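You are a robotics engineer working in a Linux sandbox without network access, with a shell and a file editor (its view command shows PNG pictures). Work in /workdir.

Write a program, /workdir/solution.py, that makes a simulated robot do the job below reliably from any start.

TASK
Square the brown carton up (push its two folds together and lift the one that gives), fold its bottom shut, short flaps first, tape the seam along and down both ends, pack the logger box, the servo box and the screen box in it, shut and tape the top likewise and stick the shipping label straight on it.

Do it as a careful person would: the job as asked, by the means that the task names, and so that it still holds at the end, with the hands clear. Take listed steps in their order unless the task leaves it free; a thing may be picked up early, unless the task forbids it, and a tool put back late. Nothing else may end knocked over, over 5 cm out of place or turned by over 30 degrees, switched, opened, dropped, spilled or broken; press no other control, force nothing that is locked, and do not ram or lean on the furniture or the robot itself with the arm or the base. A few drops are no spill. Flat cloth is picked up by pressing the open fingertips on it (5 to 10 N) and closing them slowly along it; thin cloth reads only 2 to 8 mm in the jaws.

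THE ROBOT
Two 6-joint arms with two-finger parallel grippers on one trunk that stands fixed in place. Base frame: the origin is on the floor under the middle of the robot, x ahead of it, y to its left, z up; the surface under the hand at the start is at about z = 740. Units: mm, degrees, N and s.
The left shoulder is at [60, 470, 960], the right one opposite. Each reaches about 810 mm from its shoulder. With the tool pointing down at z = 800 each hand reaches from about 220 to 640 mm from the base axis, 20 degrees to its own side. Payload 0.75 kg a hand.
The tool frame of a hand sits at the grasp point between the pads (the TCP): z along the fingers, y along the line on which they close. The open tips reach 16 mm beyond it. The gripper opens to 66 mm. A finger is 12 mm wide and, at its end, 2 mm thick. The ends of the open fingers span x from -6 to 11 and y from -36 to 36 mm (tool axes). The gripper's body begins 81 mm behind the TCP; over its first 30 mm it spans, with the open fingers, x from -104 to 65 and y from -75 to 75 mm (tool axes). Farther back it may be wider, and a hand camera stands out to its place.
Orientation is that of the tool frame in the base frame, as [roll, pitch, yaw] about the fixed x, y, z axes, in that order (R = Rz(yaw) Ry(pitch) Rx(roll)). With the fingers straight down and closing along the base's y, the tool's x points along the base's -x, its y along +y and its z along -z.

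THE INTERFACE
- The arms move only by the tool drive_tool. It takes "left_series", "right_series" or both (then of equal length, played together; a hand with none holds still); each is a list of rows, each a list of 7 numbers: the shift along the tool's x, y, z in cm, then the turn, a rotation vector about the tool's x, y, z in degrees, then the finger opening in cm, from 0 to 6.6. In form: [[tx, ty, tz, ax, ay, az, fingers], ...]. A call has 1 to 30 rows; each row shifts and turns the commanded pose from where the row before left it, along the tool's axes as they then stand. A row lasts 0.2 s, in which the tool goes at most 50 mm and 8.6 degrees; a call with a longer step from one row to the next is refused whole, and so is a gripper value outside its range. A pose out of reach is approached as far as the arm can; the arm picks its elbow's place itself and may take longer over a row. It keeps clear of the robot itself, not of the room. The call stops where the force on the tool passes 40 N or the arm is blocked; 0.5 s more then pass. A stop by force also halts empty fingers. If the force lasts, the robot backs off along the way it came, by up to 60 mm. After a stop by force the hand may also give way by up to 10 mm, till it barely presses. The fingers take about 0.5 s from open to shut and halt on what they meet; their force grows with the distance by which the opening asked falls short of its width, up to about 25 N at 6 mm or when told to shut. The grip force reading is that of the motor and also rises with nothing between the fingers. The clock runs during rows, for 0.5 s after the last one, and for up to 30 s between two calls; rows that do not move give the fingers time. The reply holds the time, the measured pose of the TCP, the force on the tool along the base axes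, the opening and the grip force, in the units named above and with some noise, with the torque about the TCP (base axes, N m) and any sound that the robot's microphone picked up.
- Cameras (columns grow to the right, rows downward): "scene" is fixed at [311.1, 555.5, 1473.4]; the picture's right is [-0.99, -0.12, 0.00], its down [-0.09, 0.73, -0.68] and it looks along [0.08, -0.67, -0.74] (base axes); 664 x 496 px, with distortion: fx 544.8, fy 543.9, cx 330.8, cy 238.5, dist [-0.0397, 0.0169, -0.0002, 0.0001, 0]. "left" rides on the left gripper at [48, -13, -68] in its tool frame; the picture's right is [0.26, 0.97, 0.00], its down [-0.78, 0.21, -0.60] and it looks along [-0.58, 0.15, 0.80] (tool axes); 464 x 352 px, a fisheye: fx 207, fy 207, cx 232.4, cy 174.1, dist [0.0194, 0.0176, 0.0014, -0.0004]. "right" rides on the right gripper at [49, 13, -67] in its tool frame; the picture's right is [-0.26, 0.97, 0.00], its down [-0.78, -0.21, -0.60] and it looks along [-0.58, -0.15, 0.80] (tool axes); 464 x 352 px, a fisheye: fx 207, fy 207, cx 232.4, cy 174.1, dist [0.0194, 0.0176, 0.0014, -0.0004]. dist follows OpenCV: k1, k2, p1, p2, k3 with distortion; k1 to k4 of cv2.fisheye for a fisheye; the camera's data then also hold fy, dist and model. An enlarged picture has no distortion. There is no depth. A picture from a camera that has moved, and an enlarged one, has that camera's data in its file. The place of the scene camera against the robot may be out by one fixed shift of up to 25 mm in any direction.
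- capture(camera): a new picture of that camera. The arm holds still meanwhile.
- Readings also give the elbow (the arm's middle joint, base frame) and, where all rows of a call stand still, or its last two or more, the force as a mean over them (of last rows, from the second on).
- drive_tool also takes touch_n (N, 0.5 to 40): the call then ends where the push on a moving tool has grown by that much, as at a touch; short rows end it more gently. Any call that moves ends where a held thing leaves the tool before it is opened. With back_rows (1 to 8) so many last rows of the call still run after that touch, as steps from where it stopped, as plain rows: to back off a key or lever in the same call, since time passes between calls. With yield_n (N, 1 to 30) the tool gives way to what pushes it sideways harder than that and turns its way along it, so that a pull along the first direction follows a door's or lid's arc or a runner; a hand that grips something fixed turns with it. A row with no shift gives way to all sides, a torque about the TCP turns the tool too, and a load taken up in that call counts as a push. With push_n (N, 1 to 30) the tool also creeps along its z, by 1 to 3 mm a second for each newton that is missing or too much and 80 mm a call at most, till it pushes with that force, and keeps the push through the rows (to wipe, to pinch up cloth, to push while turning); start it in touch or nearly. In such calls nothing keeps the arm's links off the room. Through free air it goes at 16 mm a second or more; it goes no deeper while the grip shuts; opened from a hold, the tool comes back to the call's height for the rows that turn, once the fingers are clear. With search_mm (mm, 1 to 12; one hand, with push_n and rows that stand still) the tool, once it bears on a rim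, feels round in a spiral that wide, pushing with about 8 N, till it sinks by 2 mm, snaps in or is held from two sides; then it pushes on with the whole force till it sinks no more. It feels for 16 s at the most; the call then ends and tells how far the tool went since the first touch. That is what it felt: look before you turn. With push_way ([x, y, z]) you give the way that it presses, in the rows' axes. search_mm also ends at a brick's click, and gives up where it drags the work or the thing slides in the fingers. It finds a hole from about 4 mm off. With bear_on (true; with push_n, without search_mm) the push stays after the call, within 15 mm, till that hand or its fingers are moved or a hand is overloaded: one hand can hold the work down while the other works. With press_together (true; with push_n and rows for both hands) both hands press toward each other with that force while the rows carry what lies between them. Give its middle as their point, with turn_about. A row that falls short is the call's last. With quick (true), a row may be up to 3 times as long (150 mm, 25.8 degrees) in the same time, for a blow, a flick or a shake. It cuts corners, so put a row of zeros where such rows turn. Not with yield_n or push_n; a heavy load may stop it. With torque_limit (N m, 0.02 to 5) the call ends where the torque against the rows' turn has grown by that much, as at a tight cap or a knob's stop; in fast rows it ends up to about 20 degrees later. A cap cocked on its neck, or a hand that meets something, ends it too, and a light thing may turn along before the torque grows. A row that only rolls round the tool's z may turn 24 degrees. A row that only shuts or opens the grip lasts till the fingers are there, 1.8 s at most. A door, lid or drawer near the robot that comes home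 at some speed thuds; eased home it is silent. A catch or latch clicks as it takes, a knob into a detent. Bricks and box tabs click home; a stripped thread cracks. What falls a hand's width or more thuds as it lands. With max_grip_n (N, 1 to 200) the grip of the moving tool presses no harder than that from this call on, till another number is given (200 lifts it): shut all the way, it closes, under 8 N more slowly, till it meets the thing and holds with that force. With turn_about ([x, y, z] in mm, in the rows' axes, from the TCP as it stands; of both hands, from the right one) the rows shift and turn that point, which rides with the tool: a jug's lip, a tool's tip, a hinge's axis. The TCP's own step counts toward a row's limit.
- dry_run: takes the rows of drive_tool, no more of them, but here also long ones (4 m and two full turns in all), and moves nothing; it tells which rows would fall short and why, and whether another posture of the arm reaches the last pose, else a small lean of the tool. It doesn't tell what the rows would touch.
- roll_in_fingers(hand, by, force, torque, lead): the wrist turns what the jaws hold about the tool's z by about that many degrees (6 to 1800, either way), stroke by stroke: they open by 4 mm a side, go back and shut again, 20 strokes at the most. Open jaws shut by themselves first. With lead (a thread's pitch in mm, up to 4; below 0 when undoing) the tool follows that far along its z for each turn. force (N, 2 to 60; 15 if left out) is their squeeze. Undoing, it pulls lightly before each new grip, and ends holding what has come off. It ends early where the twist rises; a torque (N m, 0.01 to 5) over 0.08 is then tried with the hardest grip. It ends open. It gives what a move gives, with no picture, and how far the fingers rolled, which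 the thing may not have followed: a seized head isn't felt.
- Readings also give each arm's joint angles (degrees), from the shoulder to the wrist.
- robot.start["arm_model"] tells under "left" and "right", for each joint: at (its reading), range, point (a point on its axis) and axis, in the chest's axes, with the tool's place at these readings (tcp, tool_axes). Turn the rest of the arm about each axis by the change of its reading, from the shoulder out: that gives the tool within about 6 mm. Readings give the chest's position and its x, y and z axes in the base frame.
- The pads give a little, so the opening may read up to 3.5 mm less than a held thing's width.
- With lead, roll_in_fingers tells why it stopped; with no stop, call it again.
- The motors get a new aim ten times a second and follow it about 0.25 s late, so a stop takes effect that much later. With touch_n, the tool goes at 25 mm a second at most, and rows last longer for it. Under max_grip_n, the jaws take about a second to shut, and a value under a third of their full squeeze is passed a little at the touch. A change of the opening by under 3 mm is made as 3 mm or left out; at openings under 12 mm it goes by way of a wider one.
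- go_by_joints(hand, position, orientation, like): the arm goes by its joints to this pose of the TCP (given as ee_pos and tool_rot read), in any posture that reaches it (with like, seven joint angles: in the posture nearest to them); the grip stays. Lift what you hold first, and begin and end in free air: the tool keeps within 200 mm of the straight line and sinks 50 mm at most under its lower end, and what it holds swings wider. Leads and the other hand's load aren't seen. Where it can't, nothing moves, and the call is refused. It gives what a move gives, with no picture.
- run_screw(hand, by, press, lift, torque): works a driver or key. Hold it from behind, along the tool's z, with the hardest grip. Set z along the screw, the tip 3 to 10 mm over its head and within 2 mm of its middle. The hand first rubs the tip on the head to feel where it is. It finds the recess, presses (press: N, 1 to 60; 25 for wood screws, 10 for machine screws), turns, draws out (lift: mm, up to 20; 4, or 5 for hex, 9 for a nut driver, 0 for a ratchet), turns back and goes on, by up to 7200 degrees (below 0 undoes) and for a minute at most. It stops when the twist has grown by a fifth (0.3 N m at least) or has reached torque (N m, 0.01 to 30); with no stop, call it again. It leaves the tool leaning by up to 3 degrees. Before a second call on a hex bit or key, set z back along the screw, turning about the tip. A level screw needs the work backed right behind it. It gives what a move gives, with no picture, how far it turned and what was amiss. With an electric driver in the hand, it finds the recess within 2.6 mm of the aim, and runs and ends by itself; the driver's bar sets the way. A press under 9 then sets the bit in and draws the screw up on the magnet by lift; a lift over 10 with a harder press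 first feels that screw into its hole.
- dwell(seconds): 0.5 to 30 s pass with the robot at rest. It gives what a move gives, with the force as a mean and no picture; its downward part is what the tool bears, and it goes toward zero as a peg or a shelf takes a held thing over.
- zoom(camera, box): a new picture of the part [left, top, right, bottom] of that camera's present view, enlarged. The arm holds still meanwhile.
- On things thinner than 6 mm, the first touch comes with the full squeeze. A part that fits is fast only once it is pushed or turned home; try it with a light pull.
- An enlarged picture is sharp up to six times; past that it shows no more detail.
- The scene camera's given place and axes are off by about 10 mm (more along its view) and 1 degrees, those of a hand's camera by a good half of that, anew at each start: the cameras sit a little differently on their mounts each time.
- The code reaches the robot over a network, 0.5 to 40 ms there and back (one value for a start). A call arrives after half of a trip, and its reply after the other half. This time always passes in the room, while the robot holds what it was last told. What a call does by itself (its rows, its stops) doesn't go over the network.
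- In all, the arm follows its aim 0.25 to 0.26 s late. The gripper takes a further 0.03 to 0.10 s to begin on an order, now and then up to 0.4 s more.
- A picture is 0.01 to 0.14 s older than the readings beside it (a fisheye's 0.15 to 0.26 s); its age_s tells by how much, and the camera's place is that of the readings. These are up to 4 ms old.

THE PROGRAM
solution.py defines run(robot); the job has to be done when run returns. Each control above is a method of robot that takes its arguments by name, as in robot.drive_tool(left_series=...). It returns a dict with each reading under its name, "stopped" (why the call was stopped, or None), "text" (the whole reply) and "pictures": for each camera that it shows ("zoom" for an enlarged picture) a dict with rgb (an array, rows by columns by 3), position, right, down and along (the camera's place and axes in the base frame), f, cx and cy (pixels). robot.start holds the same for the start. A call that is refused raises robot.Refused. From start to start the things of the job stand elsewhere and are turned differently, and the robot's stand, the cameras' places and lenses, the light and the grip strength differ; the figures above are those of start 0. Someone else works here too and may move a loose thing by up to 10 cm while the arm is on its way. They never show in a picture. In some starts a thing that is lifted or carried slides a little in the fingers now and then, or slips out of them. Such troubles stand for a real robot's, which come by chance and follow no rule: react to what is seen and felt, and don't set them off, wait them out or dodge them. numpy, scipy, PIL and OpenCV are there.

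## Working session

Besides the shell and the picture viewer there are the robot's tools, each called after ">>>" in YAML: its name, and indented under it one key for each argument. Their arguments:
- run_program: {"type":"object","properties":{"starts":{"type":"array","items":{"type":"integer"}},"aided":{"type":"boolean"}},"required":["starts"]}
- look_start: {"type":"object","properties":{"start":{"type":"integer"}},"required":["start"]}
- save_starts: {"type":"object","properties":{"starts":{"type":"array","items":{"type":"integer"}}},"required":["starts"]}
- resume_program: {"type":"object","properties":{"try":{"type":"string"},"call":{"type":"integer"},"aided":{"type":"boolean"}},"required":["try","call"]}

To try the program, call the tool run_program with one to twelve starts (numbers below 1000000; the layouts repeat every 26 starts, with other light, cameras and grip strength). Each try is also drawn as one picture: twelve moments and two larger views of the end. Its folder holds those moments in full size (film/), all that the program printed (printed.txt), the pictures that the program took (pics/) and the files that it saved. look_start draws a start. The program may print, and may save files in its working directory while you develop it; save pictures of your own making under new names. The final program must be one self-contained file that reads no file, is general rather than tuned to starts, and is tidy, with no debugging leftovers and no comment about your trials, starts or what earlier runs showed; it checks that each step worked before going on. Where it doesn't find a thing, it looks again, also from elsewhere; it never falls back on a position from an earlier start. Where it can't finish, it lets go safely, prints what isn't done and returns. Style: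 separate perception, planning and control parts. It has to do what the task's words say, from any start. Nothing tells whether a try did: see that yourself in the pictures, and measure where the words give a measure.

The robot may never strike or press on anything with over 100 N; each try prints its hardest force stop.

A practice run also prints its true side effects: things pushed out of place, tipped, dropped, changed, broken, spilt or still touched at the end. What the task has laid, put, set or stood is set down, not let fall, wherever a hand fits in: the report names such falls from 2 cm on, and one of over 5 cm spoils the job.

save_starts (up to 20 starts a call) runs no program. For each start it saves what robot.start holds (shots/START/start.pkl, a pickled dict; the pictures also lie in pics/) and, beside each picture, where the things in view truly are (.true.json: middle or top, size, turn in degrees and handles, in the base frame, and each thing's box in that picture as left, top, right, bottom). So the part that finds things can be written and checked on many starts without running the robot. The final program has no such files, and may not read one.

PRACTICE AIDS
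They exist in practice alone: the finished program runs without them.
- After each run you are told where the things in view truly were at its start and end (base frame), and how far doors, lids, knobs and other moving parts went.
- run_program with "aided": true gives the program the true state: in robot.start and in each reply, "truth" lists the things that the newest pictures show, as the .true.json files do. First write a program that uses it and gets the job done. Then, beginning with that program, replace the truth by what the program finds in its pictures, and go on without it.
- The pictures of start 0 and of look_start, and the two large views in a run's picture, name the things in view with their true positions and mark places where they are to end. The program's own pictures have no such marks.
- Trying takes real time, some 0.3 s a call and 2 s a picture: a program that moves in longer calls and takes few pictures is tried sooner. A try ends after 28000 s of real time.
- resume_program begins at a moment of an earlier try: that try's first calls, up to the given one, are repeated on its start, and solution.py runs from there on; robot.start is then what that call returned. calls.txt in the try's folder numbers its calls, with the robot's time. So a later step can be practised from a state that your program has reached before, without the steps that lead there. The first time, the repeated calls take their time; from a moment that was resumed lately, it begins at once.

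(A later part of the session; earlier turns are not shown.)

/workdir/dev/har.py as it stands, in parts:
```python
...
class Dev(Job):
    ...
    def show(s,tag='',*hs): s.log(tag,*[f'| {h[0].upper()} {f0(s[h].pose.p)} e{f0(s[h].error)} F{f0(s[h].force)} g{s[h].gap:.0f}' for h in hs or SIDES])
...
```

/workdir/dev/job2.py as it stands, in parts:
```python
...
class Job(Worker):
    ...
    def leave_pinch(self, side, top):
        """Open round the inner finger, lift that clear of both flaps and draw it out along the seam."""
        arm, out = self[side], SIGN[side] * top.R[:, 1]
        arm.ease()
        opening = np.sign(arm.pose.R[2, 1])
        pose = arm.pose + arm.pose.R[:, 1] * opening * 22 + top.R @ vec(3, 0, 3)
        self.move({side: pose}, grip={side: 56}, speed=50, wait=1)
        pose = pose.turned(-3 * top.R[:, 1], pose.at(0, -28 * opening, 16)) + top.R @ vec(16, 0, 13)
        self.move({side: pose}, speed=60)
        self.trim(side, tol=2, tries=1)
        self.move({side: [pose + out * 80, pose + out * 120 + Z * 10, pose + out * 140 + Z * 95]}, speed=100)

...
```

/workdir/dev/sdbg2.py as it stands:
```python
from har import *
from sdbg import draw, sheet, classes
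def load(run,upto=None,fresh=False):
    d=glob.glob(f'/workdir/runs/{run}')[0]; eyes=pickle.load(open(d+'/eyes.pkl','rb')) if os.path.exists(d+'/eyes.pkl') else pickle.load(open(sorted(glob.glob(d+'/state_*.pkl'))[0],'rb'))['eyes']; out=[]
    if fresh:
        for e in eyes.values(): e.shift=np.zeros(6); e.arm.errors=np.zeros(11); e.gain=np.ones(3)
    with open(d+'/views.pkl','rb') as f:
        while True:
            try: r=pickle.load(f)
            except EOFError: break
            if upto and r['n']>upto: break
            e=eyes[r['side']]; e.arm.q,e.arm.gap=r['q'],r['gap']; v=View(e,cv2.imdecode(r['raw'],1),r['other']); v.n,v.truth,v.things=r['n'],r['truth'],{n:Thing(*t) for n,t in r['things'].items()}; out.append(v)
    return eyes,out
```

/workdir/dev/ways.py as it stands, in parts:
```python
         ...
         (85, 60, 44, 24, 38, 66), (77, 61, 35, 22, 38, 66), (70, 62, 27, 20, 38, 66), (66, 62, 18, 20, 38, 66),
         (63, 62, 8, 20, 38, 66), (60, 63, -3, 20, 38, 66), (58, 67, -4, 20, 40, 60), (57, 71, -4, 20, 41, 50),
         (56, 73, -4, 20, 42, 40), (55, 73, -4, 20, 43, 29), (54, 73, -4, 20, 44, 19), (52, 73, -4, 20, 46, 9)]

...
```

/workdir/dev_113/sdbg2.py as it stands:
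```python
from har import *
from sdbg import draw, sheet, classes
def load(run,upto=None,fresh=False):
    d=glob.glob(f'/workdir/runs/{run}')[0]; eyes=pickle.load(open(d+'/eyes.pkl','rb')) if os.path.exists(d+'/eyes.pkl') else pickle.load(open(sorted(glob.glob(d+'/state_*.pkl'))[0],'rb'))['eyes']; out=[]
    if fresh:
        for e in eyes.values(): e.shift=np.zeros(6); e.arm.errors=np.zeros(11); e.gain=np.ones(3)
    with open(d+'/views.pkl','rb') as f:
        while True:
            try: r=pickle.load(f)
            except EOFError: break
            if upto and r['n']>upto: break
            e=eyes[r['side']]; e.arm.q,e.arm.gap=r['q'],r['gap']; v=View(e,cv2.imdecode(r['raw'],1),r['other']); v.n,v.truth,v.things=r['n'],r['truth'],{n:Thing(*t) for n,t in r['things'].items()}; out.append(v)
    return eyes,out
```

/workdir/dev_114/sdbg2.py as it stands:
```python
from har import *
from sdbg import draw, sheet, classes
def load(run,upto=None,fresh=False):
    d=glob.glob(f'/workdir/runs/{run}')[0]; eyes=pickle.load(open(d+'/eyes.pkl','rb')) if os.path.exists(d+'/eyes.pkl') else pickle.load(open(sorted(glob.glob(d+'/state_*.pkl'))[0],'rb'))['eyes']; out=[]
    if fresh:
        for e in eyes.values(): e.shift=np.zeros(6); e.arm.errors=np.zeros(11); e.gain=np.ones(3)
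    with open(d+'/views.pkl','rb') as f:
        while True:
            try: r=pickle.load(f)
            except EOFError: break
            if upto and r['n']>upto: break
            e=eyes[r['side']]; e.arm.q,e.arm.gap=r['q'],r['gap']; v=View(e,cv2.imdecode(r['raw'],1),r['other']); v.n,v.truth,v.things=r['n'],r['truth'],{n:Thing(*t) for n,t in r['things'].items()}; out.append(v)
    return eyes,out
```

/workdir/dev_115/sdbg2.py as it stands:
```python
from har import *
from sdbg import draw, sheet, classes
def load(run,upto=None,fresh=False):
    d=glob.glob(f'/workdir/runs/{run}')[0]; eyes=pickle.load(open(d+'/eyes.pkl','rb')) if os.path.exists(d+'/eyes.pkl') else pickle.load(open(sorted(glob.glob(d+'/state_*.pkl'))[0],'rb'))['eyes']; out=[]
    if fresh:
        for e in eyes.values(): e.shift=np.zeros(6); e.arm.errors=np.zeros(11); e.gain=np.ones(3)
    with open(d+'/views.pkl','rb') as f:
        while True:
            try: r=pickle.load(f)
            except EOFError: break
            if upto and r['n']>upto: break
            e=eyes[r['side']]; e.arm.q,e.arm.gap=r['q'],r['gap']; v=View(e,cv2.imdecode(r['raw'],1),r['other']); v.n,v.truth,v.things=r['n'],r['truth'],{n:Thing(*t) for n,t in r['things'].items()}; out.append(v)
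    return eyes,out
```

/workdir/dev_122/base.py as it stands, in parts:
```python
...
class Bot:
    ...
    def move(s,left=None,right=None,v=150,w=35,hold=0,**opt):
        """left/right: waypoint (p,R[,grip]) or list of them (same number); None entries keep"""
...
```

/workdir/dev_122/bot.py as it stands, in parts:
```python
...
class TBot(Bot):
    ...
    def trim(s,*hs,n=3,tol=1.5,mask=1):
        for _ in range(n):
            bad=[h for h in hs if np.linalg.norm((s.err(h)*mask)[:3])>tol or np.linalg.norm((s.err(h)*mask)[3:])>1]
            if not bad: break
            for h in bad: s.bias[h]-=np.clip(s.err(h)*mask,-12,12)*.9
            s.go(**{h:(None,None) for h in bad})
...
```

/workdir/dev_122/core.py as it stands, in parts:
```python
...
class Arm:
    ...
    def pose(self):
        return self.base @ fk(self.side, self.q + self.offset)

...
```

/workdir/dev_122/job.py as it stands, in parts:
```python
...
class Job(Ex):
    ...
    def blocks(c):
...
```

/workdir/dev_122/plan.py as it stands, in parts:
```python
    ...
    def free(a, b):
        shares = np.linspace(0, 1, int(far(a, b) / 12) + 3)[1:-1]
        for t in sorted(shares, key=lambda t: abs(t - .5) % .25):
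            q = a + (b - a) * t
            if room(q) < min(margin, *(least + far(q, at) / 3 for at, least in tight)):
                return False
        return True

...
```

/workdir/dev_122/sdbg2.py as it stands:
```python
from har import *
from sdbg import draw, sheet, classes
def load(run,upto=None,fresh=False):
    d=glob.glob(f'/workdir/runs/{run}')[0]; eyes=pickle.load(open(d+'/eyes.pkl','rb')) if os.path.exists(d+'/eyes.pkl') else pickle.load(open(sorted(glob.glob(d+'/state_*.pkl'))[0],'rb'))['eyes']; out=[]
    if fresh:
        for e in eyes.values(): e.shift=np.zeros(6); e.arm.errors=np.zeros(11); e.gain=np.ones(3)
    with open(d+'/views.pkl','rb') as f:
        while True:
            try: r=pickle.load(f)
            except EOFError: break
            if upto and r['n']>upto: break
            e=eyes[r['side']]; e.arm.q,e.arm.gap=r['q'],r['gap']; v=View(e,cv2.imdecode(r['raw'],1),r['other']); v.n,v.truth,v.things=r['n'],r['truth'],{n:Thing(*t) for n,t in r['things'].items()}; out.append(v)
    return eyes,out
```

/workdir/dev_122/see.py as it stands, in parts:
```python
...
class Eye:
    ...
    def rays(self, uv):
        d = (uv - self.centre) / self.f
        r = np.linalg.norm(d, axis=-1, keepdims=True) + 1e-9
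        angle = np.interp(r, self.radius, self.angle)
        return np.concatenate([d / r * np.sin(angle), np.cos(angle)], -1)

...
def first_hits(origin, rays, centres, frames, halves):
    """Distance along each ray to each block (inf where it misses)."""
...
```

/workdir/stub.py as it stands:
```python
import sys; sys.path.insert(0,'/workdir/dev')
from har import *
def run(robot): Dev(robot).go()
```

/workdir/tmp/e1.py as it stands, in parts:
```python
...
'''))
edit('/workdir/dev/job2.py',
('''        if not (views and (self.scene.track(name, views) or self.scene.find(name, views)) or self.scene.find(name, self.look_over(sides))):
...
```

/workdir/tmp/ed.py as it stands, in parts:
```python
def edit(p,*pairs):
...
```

View /workdir/tmp/m.png

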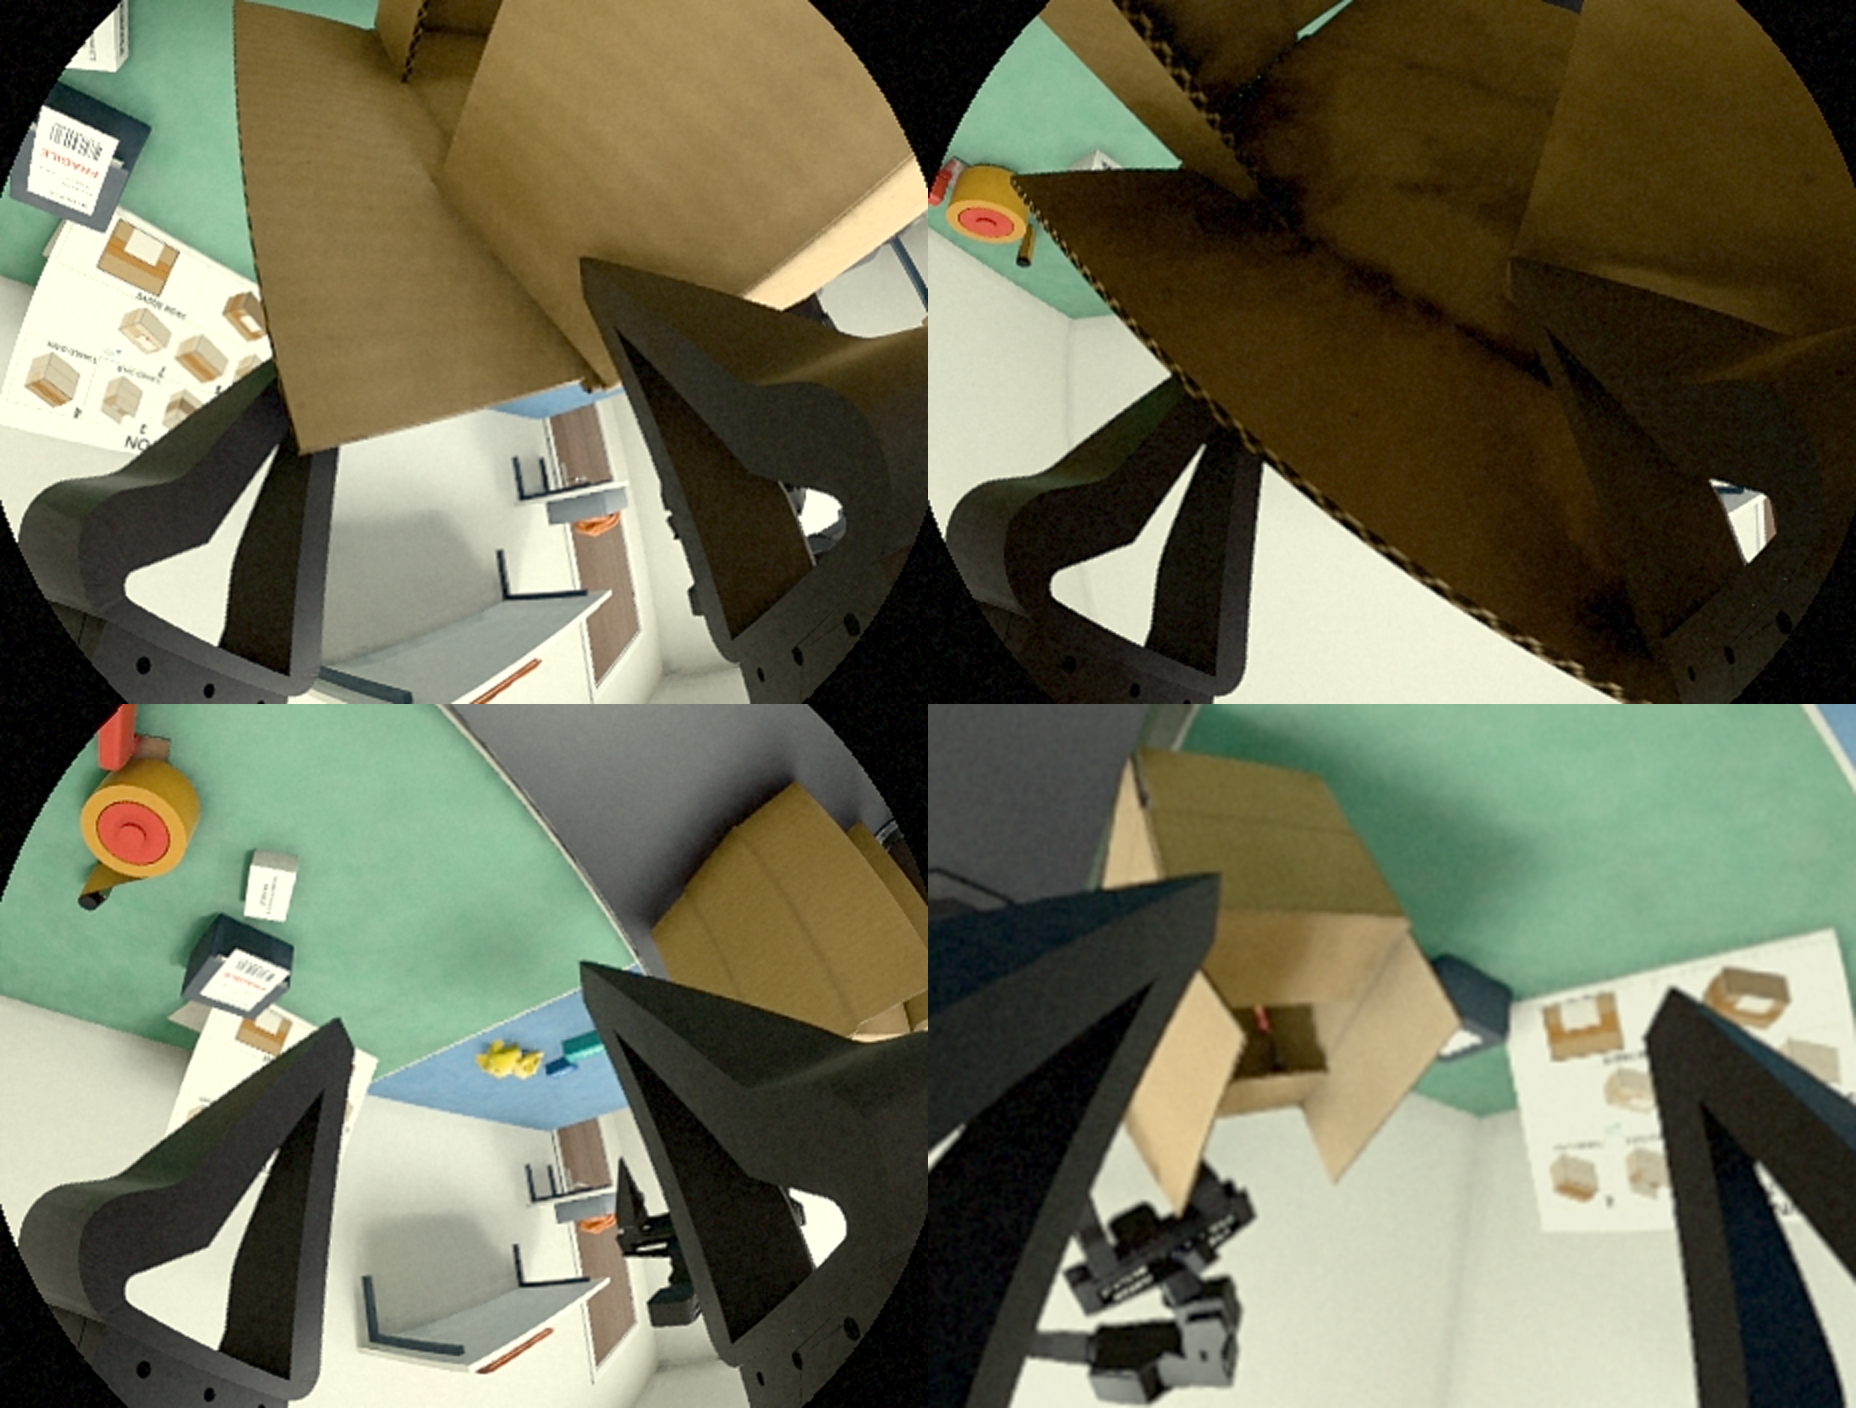

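```bash
cd /workdir; cat > tmp/e2.py <<'E'
import sys; sys.path.insert(0,'/workdir/tmp')
from ed import edit
edit('dev/ways.py',
("""(58, 67, -4, 20, 40, 60), (57, 71, -4, 20, 41, 50),
         (56, 73, -4, 20, 42, 40), (55, 73, -4, 20, 43, 29), (54, 73, -4, 20, 44, 19), (52, 73, -4, 20, 46, 9)]""",
"""(58, 65, -4, 20, 40, 60), (57, 66, -4, 20, 41, 52),
         (56, 66, -4, 20, 42, 43), (55, 66, -4, 20, 43, 33), (54, 66, -4, 20, 44, 23), (52, 66, -4, 20, 46, 14)]"""))
edit('dev/job2.py',
("opening * 22 + top.R","opening * 20 + top.R"),
("""top.R @ vec(16, 0, 13)
        self.move({side: pose}, speed=60)
        self.trim(side, tol=2, tries=1)
""","""top.R @ vec(12, 0, 13)
        self.move({side: pose}, speed=60)
        self.show('unpinched ' + side) #dbg
        self.trim(side, tol=2.5, tries=4)
"""))
E
python tmp/e2.py
cat > tmp/bl.py <<'E'
import sys; sys.path.insert(0,'/workdir/dev')
from sdbg2 import *
for d in sorted(glob.glob('runs/12[35]_start*')):
    run=d[5:]; eyes,V=load(run,upto=66); sc=pickle.load(open(d+'/state_1.pkl','rb'))['scene'] if os.path.exists(d+'/state_1.pkl') else None
    if sc is None: continue
    t=sc['servo box']; out=run
    for side in SIDES:
        B,T=[],[]
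        for v in V:
            if v.eye.arm.side!=side: continue
            hsv=cv2.cvtColor(cv2.GaussianBlur(v.rgb,(0,0),.6),cv2.COLOR_RGB2HSV)
            uv=np.argwhere(v.free[::2,::2])[:,::-1]*2
            hit=np.isfinite(first_hits(v.pose.p,v.eye.rays(uv*1.)@v.pose.R.T,t.blocks()[0],t.blocks()[1],t.blocks()[2]-3).min(0))
            px=hsv[uv[:,1],uv[:,0]]; bl=(px[:,0]>194)&(px[:,0]<232)&(px[:,1]>.3)&(px[:,2]>.1)
            B.append(px[hit&bl]); T.append(px[~hit&bl&(px[:,2]>.2)])
        B,T=np.vstack(B),np.vstack(T)
        p=lambda A,k,q: ' '.join(f'{x:.2f}' for x in np.percentile(A[:,k],q)) if len(A)>30 else '-'
        out+=f' | {side[0]} box s {p(B,1,(10,50))} v {p(B,2,(50,))} table s {p(T,1,(50,90))} v {p(T,2,(50,))}'
    print(out)
E
python tmp/bl.py
```

```text
123_start1040 | l box s 0.49 0.76 v 0.32 table s 0.42 0.47 v 0.51 | r box s 0.55 0.75 v 0.50 table s 0.37 0.42 v 0.61
123_start1041 | l box s 0.46 0.72 v 0.42 table s 0.42 0.45 v 0.52 | r box s 0.46 0.76 v 0.31 table s 0.40 0.42 v 0.55
123_start1042 | l box s 0.51 0.67 v 0.49 table s 0.40 0.45 v 0.47 | r box s 0.44 0.63 v 0.47 table s 0.37 0.39 v 0.54
123_start1043 | l box s 0.49 0.68 v 0.45 table s 0.40 0.44 v 0.50 | r box s 0.35 0.60 v 0.52 table s 0.37 0.39 v 0.59
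123_start1044 | l box s 0.48 0.74 v 0.46 table s 0.41 0.45 v 0.52 | r box s 0.43 0.80 v 0.35 table s 0.37 0.41 v 0.59
123_start1045 | l box s 0.46 0.69 v 0.46 table s 0.42 0.45 v 0.49 | r box s 0.46 0.77 v 0.30 table s 0.40 0.42 v 0.56
123_start1046 | l box s 0.49 0.70 v 0.32 table s 0.41 0.44 v 0.52 | r box s 0.43 0.69 v 0.51 table s 0.39 0.42 v 0.55
123_start1047 | l box s 0.49 0.71 v 0.39 table s 0.42 0.46 v 0.48 | r box s 0.39 0.68 v 0.32 table s 0.40 0.44 v 0.50
123_start1048 | l box s 0.46 0.60 v 0.48 table s 0.42 0.45 v 0.49 | r box s 0.46 0.85 v 0.24 table s 0.41 0.43 v 0.53
123_start1051 | l box s 0.46 0.66 v 0.55 table s 0.43 0.47 v 0.56 | r box s 0.44 0.72 v 0.29 table s 0.41 0.44 v 0.59
123_start1052 | l box s 0.50 0.74 v 0.38 table s 0.43 0.49 v 0.50 | r box s 0.48 0.80 v 0.31 table s 0.41 0.44 v 0.54
123_start1054 | l box s 0.47 0.74 v 0.41 table s 0.43 0.47 v 0.48 | r box s 0.51 0.75 v 0.30 table s 0.40 0.43 v 0.54
125_start2091 | l box s 0.47 0.60 v 0.53 table s 0.40 0.43 v 0.50 | r box s 0.45 0.74 v 0.30 table s 0.38 0.40 v 0.55
125_start2093 | l box s 0.50 0.84 v 0.44 table s 0.50 0.57 v 0.54 | r box s 0.47 0.79 v 0.32 table s 0.42 0.44 v 0.56
125_start2095 | l box s 0.49 0.73 v 0.42 table s 0.43 0.47 v 0.54 | r box s 0.44 0.72 v 0.38 table s 0.41 0.44 v 0.61
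125_start2096 | l box s 0.47 0.63 v 0.47 table s 0.42 0.46 v 0.52 | r box s 0.45 0.70 v 0.32 table s 0.39 0.42 v 0.51
125_start2097 | l box s 0.45 0.72 v 0.44 table s 0.43 0.45 v 0.55 | r box s 0.47 0.78 v 0.29 table s 0.41 0.44 v 0.61
125_start2098 | l box s 0.49 0.70 v 0.47 table s 0.40 0.43 v 0.54 | r box s 0.40 0.59 v 0.42 table s 0.37 0.40 v 0.59
125_start2099 | l box s 0.45 0.72 v 0.49 table s 0.43 0.48 v 0.51 | r box s 0.45 0.74 v 0.40 table s 0.42 0.44 v 0.58
125_start2101 | l box s 0.55 0.77 v 0.37 table s 0.40 0.44 v 0.61 | r box s 0.46 0.72 v 0.56 table s 0.37 0.64 v 0.67
125_start2102 | l box s 0.46 0.70 v 0.53 table s 0.43 0.47 v 0.51 | r box s 0.43 0.59 v 0.58 table s 0.39 0.42 v 0.58
125_start2103 | l box s 0.50 0.77 v 0.45 table s 0.44 0.49 v 0.50 | r box s 0.47 0.75 v 0.50 table s 0.41 0.45 v 0.55
125_start2104 | l box s 0.45 0.67 v 0.45 table s 0.40 0.44 v 0.48 | r box s 0.58 0.83 v 0.25 table s 0.37 0.40 v 0.51
125_start2105 | l box s 0.50 0.72 v 0.40 table s 0.42 0.45 v 0.51 | r box s 0.49 0.74 v 0.35 table s 0.39 0.42 v 0.57
```

```bash
cd /workdir && cp stub.py solution.py && wc -l dev/*.py && sed -n 1,200p dev/see.py
```

```text
   156 dev/base.py
    59 dev/bot.py
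    12 dev/c1.py
    31 dev/c2.py
    15 dev/c3.py
   385 dev/core.py
    66 dev/dbg.py
    72 dev/ex.py
    48 dev/ex1.py
    13 dev/ex2.py
    82 dev/fit.py
    37 dev/hand.py
   100 dev/har.py
     8 dev/hist.py
    17 dev/id.py
    11 dev/id2.py
    11 dev/id3.py
   328 dev/job.py
   915 dev/job2.py
    17 dev/ortho.py
    25 dev/ov.py
    86 dev/plan.py
    33 dev/sdbg.py
    13 dev/sdbg2.py
   500 dev/see.py
    24 dev/shapes.py
   343 dev/ways.py
  3407 total
"""perception"""
import cv2
from functools import partial
from scipy.ndimage import map_coordinates, uniform_filter1d
from plan import *

BOARD, FLAP = 3.5, 75.0
MAT = vec(.30, .45, .336)


def colours(rgb):
    """Masks of the colours that the things of the job have, in a balanced picture."""
    h, s, v = cv2.cvtColor(cv2.GaussianBlur(rgb, (0, 0), .6), cv2.COLOR_RGB2HSV).transpose(2, 0, 1)
    white = (s < .23) & (v > .42) & ((h < 100) | (h > 170) | (s < .15))
    card = (h > 18) & ((h < 47) & (s > .3) & (v > .2) | (h < 62) & (s > .5) & (v > .15) & (v < .5))
    return dict(card=card, teal=(h > 160) & (h < 192) & (s > .55) & (v > .12),
                blue=(h > 194) & (h < 232) & (s > .58) & (v > .1), white=white, lit=white & (v > .87 * cv2.dilate(v * white, np.ones((11, 11)))),
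                red=((h < 19) | (h > 325)) & (s > .4) & (v > .06), roll=((h < 46) | (h > 345)) & (s > .48) & (v > .13),
                table=(h > 95) & (h < 230) & (s > .2) & (s < .6) & (v > .15), mat=(h > 95) & (h < 170) & (s > .2) & (s < .5) & (v > .15))


class Eye:
    """A hand's camera: its lens, its colour balance and its place on the hand."""

    def __init__(self, arm, picture):
        self.arm, self.f, self.centre = arm, vec(picture['f'], picture['fy']), vec(picture['cx'], picture['cy'])
        self.mount = arm.reading.inv() @ Pose(picture['position'], np.c_[picture['right'], picture['down'], picture['along']])
        self.shift = np.zeros(6)
        self.gain = np.ones(3)
        self.angle = np.linspace(0, 1.6, 800)
        self.radius = self.angle * np.polyval([*picture['dist'][::-1], 1], self.angle ** 2)

    def pixels(self, q):
        r = np.hypot(q[..., 0], q[..., 1]) + 1e-9
        return q[..., :2] * (np.interp(np.arctan2(r, q[..., 2]), self.angle, self.radius) / r)[..., None] * self.f + self.centre

    def rays(self, uv):
        d = (uv - self.centre) / self.f
        r = np.linalg.norm(d, axis=-1, keepdims=True) + 1e-9
        angle = np.interp(r, self.radius, self.angle)
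        return np.concatenate([d / r * np.sin(angle), np.cos(angle)], -1)

    def balance(self, views):
        """Set the colour balance by the green mat."""
        rgb = np.vstack([v.raw[::2, ::2] for v in views]).astype(np.float32) / 255
        for _ in range(2):
            mat = colours(rgb * self.gain.astype(np.float32))['mat']
            self.gain = MAT / np.median(rgb[mat], 0)
        for v in views:
            v.develop()


class View:
    """A picture, with the arm's readings and the parts of it that the robot itself does not cover."""

    def __init__(self, eye, rgb, other=None):
        self.eye, self.q, self.gap, self.slop = eye, eye.arm.q, eye.arm.gap, np.zeros(6)
        self.raw, self.other = rgb, other
        self.develop()
        self.place()
        self.cover()

    def develop(self):
        self.rgb = (self.raw * self.eye.gain / 255).astype(np.float32)
        self.masks = colours(self.rgb)

    def place(self):
        arm = self.eye.arm
        tool, points, dirs = chain(arm.side, self.q + arm.offset)
        self.tool, self.points, self.dirs = arm.base @ tool, points[[0, 1, 2, 3, 4, 5, 0, 0]], np.vstack([dirs, X, Y])
        self.pose = (self.tool @ self.eye.mount.nudged(self.eye.shift)).nudged(self.slop)

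    def cover(self):
        rows, columns = self.rgb.shape[:2]
        free = np.zeros((rows, columns), np.uint8)
        cv2.circle(free, self.eye.centre.astype(int), int(self.eye.f[0] * 1.08), 1, -1)
        free[:3] = free[rows - 25:] = 0
        self.field = free.copy()
        mount = self.eye.mount.nudged(self.eye.shift)
        free[self.eye.rays(np.indices((columns, rows)).T) @ mount.R[2] < .17] = 0
        for s in (1, -1):
            finger = (np.vstack([FINGER, FINGER[-4:] - 22 * Z]) + Y * self.gap / 2) * vec(1, s, 1)
            outline = cv2.convexHull(self.eye.pixels(mount.local(finger)).astype(np.int32))
            cv2.fillPoly(free, [outline], 0)
            cv2.polylines(free, [outline], True, 0, 9)
        for ball in () if self.other is None else self.other:
            if self.pose.local(ball[:3])[2] > 0:
                cv2.circle(free, self.pixels(ball[:3]).astype(int), int(self.eye.f[0] * ball[3] / norm(ball[:3] - self.pose.p)) + 2, 0, -1)
        self.free = free

    def pixels(self, points):
        return self.eye.pixels(self.pose.local(points))

    def read(self, image, uv):
        return map_coordinates(image.astype(np.float32), [uv[..., 1], uv[..., 0]], order=1)


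class Thing:
    """A model made of blocks. shape(state) gives (pose, half size, colour) of each; spread is how unsure the state is."""

    def __init__(self, shape, state, spread, level=TABLE, turns=()):
        self.shape, self.state, self.spread = shape, np.array(state, float), np.array(spread, float)
        self.level, self.turns, self.share = level, turns, 0

    def blocks(self, change=0):
        parts = self.shape(self.state + change)
        return np.array([b[0].p for b in parts]), np.array([b[0].R for b in parts]), np.array([b[1] for b in parts]), [b[2] for b in parts]


def stand(state, z=TABLE):
    return Pose((state[0], state[1], z), turn(Z * state[2]))


def flat(pose):
    return vec(*pose.p[:2], atand(pose.R[1, 0], pose.R[0, 0]))


def carton_slabs(skew=90., flaps=np.zeros(8)):
    """(pose, half size) of each wall, its bottom flap and its top flap; x runs along the carton, y to its top."""
    d = vec(cosd(skew), 0, sind(skew)) * 75
    hinges = [-110 * X - d, 110 * X - d, 110 * X + d, -110 * X + d]
    slabs = []
    for i in range(4):
        a, b = hinges[i], hinges[(i + 1) % 4]
        along = unit(b - a)
        inward = cross(along, Y)
        length, height = norm(b - a) / 2, (45.5, 41.7)[i % 2]
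        middle = (a + b - inward * BOARD) / 2
        slabs.append((Pose(middle, np.c_[along, Y, inward]), vec(length, height, BOARD / 2)))
        for end, fold in ((-Y, flaps[i]), (Y, flaps[i + 4])):
            out = end * cosd(fold) + inward * sind(fold)
            slabs.append((Pose(middle + end * height + out * FLAP / 2, np.c_[along, out, cross(along, out)]),
                          vec(length - BOARD, FLAP / 2, BOARD / 2)))
    return slabs


def lying_carton(state):
    """x, y and turn of the wall that lies on the table, and the angle at its folds."""
    frame = stand(state, TABLE + BOARD) @ Pose(vec(cosd(state[3]), 0, sind(state[3])) * 75)
    return [(frame @ pose, half, 'card') for pose, half in carton_slabs(state[3])]


UPRIGHT = np.c_[-Y, -Z, X]


def placed_carton(attitude, height, lower, state):
    """x, y and turn of its middle, the angle at its folds and those of the near, right, far and left flap of one end."""
    frame = stand(state, height) @ Pose(R=attitude)
    return [(frame @ pose, half, 'card') for pose, half in carton_slabs(state[3], np.r_[state[4:], [lower] * 4])]


def box_shape(size, colour, foot, state):
    """A white box is known by its top alone, since its shaded sides take on the colour of what is around."""
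    body = (stand(state, foot + size[2] / 2), vec(*size) / 2)
    return [(*body, colour)] if colour != 'lit' else [(stand(state, foot + size[2]), vec(*size[:2], .2) / 2, colour), (*body, 'dark')]


def standing_carton(attitude, height, lower, state):
    return Thing(partial(placed_carton, attitude, height, lower), state, (20, 20, 10, 2, 6, 6, 6, 6), height)


def lying_box(name, state=(0, 0, 0), foot=TABLE, order=(0, 1, 2)):
    """order tells which of its edges are now its length, width and height."""
    size, colour = BOXES[name][0][list(order)], BOXES[name][1]
    return Thing(partial(box_shape, size, colour, foot), state, (20, 20, 10), foot + size[2] - 2, range(0, 180, 10))


def first_hits(origin, rays, centres, frames, halves):
    """Distance along each ray to each block (inf where it misses)."""
    o = np.einsum('bi,bij->bj', origin - centres, frames)[:, None]
    d = rays @ frames
    d = np.where(np.abs(d) < 1e-9, 1e-9, d)
    middle, half = -o / d, halves[:, None] / np.abs(d)
    enter, leave = (middle - half).max(2), (middle + half).min(2)
    return np.where((enter < leave) & (enter > 0), enter, np.inf)


def outline(view, centres, frames, halves, names, step=5):
    """Points where one colour ends in the view: block, place on it, pixel and outward direction."""
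    eye = np.einsum('bi,bij->bj', view.pose.p - centres, frames)
    block, place, way = [], [], []
    for b, (o, h) in enumerate(zip(eye, halves)):
        for axis in np.flatnonzero((h > 4) & (names[b] != 'dark')):
            i, j = (axis + 1) % 3, (axis + 2) % 3
            n = int(np.clip(2 * h[axis] * view.eye.f[0] / norm(o) / step, 2, 30))
            for si, sj in ((1, 1), (1, -1), (-1, 1), (-1, -1)):
                if (si * o[i] > h[i]) != (sj * o[j] > h[j]):
                    p = np.zeros((n, 3))
                    p[:, axis], p[:, i], p[:, j] = np.linspace(-1, 1, n + 2)[1:-1] * h[axis], si * h[i], sj * h[j]
                    block += [b] * n
                    way += [axis] * n
                    place.append(p)
    block, place = np.array(block), np.vstack(place)
    points = centres[block] + np.einsum('nij,nj->ni', frames[block], place)
    uv = view.pixels(points)
    along = view.pixels(points + frames[block, :, way]) - uv
    out = np.c_[-along[:, 1], along[:, 0]] / (np.linalg.norm(along, axis=1, keepdims=True) + 1e-9)
    keep = view.read(view.free, uv) > .99
    block, place, uv, out = block[keep], place[keep], uv[keep], out[keep]
    def first(offset):
```

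```bash
cd /workdir && cat tmp/bl.py; cat tmp/L; cat sdbg2.py 2>/dev/null | head -40; ls tmp | head -80
```

```text
import sys; sys.path.insert(0,'/workdir/dev')
from sdbg2 import *
for d in sorted(glob.glob('runs/12[35]_start*')):
    run=d[5:]; eyes,V=load(run,upto=66); sc=pickle.load(open(d+'/state_1.pkl','rb'))['scene'] if os.path.exists(d+'/state_1.pkl') else None
    if sc is None: continue
    t=sc['servo box']; out=run
    for side in SIDES:
        B,T=[],[]
        for v in V:
            if v.eye.arm.side!=side: continue
            hsv=cv2.cvtColor(cv2.GaussianBlur(v.rgb,(0,0),.6),cv2.COLOR_RGB2HSV)
            uv=np.argwhere(v.free[::2,::2])[:,::-1]*2
            hit=np.isfinite(first_hits(v.pose.p,v.eye.rays(uv*1.)@v.pose.R.T,t.blocks()[0],t.blocks()[1],t.blocks()[2]-3).min(0))
            px=hsv[uv[:,1],uv[:,0]]; bl=(px[:,0]>194)&(px[:,0]<232)&(px[:,1]>.3)&(px[:,2]>.1)
            B.append(px[hit&bl]); T.append(px[~hit&bl&(px[:,2]>.2)])
        B,T=np.vstack(B),np.vstack(T)
        p=lambda A,k,q: ' '.join(f'{x:.2f}' for x in np.percentile(A[:,k],q)) if len(A)>30 else '-'
        out+=f' | {side[0]} box s {p(B,1,(10,50))} v {p(B,2,(50,))} table s {p(T,1,(50,90))} v {p(T,2,(50,))}'
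    print(out)
#!/bin/bash
# L START [from-pattern] [n] [width]: newest log of that start
d=$(ls -d /workdir/runs/*_start$1 | sort | tail -1)
grep -v -E "enter |SAVED" $d/log.txt | awk -v p="${2:-.}" '$0~p{f=1} f' | head -${3:-60} | sed 's/ c\[[^]]*\] fw\[[^]]*\]//; s/ vz[-0-9.]*//; s/ top [-0-9 ]*$//; s/\.0\b//g; s/ [0-9]*s\]/]/' | cut -c1-${4:-150}
F
F.out
L
a.txt
all0.png
all1.png
alt
b.txt
b1.py
b2.py
b3.py
b4.py
b5.py
b6.py
b7.py
ba.py
ba0.pkl
ba15.pkl
ba2.pkl
ba2.py
ba3.pkl
ba3.py
ba4.py
bl.py
c1.py
cal0.pkl
cal15.pkl
cal2.pkl
cl.py
col.py
crop.py
d1.py
d2.py
e1.py
e2.py
ed.py
f1.txt
f2.txt
f_a.txt
f_b.txt
fake.py
fake2.py
far.py
fi.py
g.py
g1.py
g2.py
g3.py
gr.py
h.py
heaps.pkl
keep.py
lay.png
lay.py
lb.py
lb2.py
m.png
m1.png
m2.png
moved.py
n.py
p1.txt
p10.py
p11.py
p12.py
p13.py
p14.py
p15.py
p2.txt
p9.py
pl.py
plan1.py
plan2.py
plan3.py
pu.py
pu2.py
q1.py
q10.py
q2.py
q3.py
```

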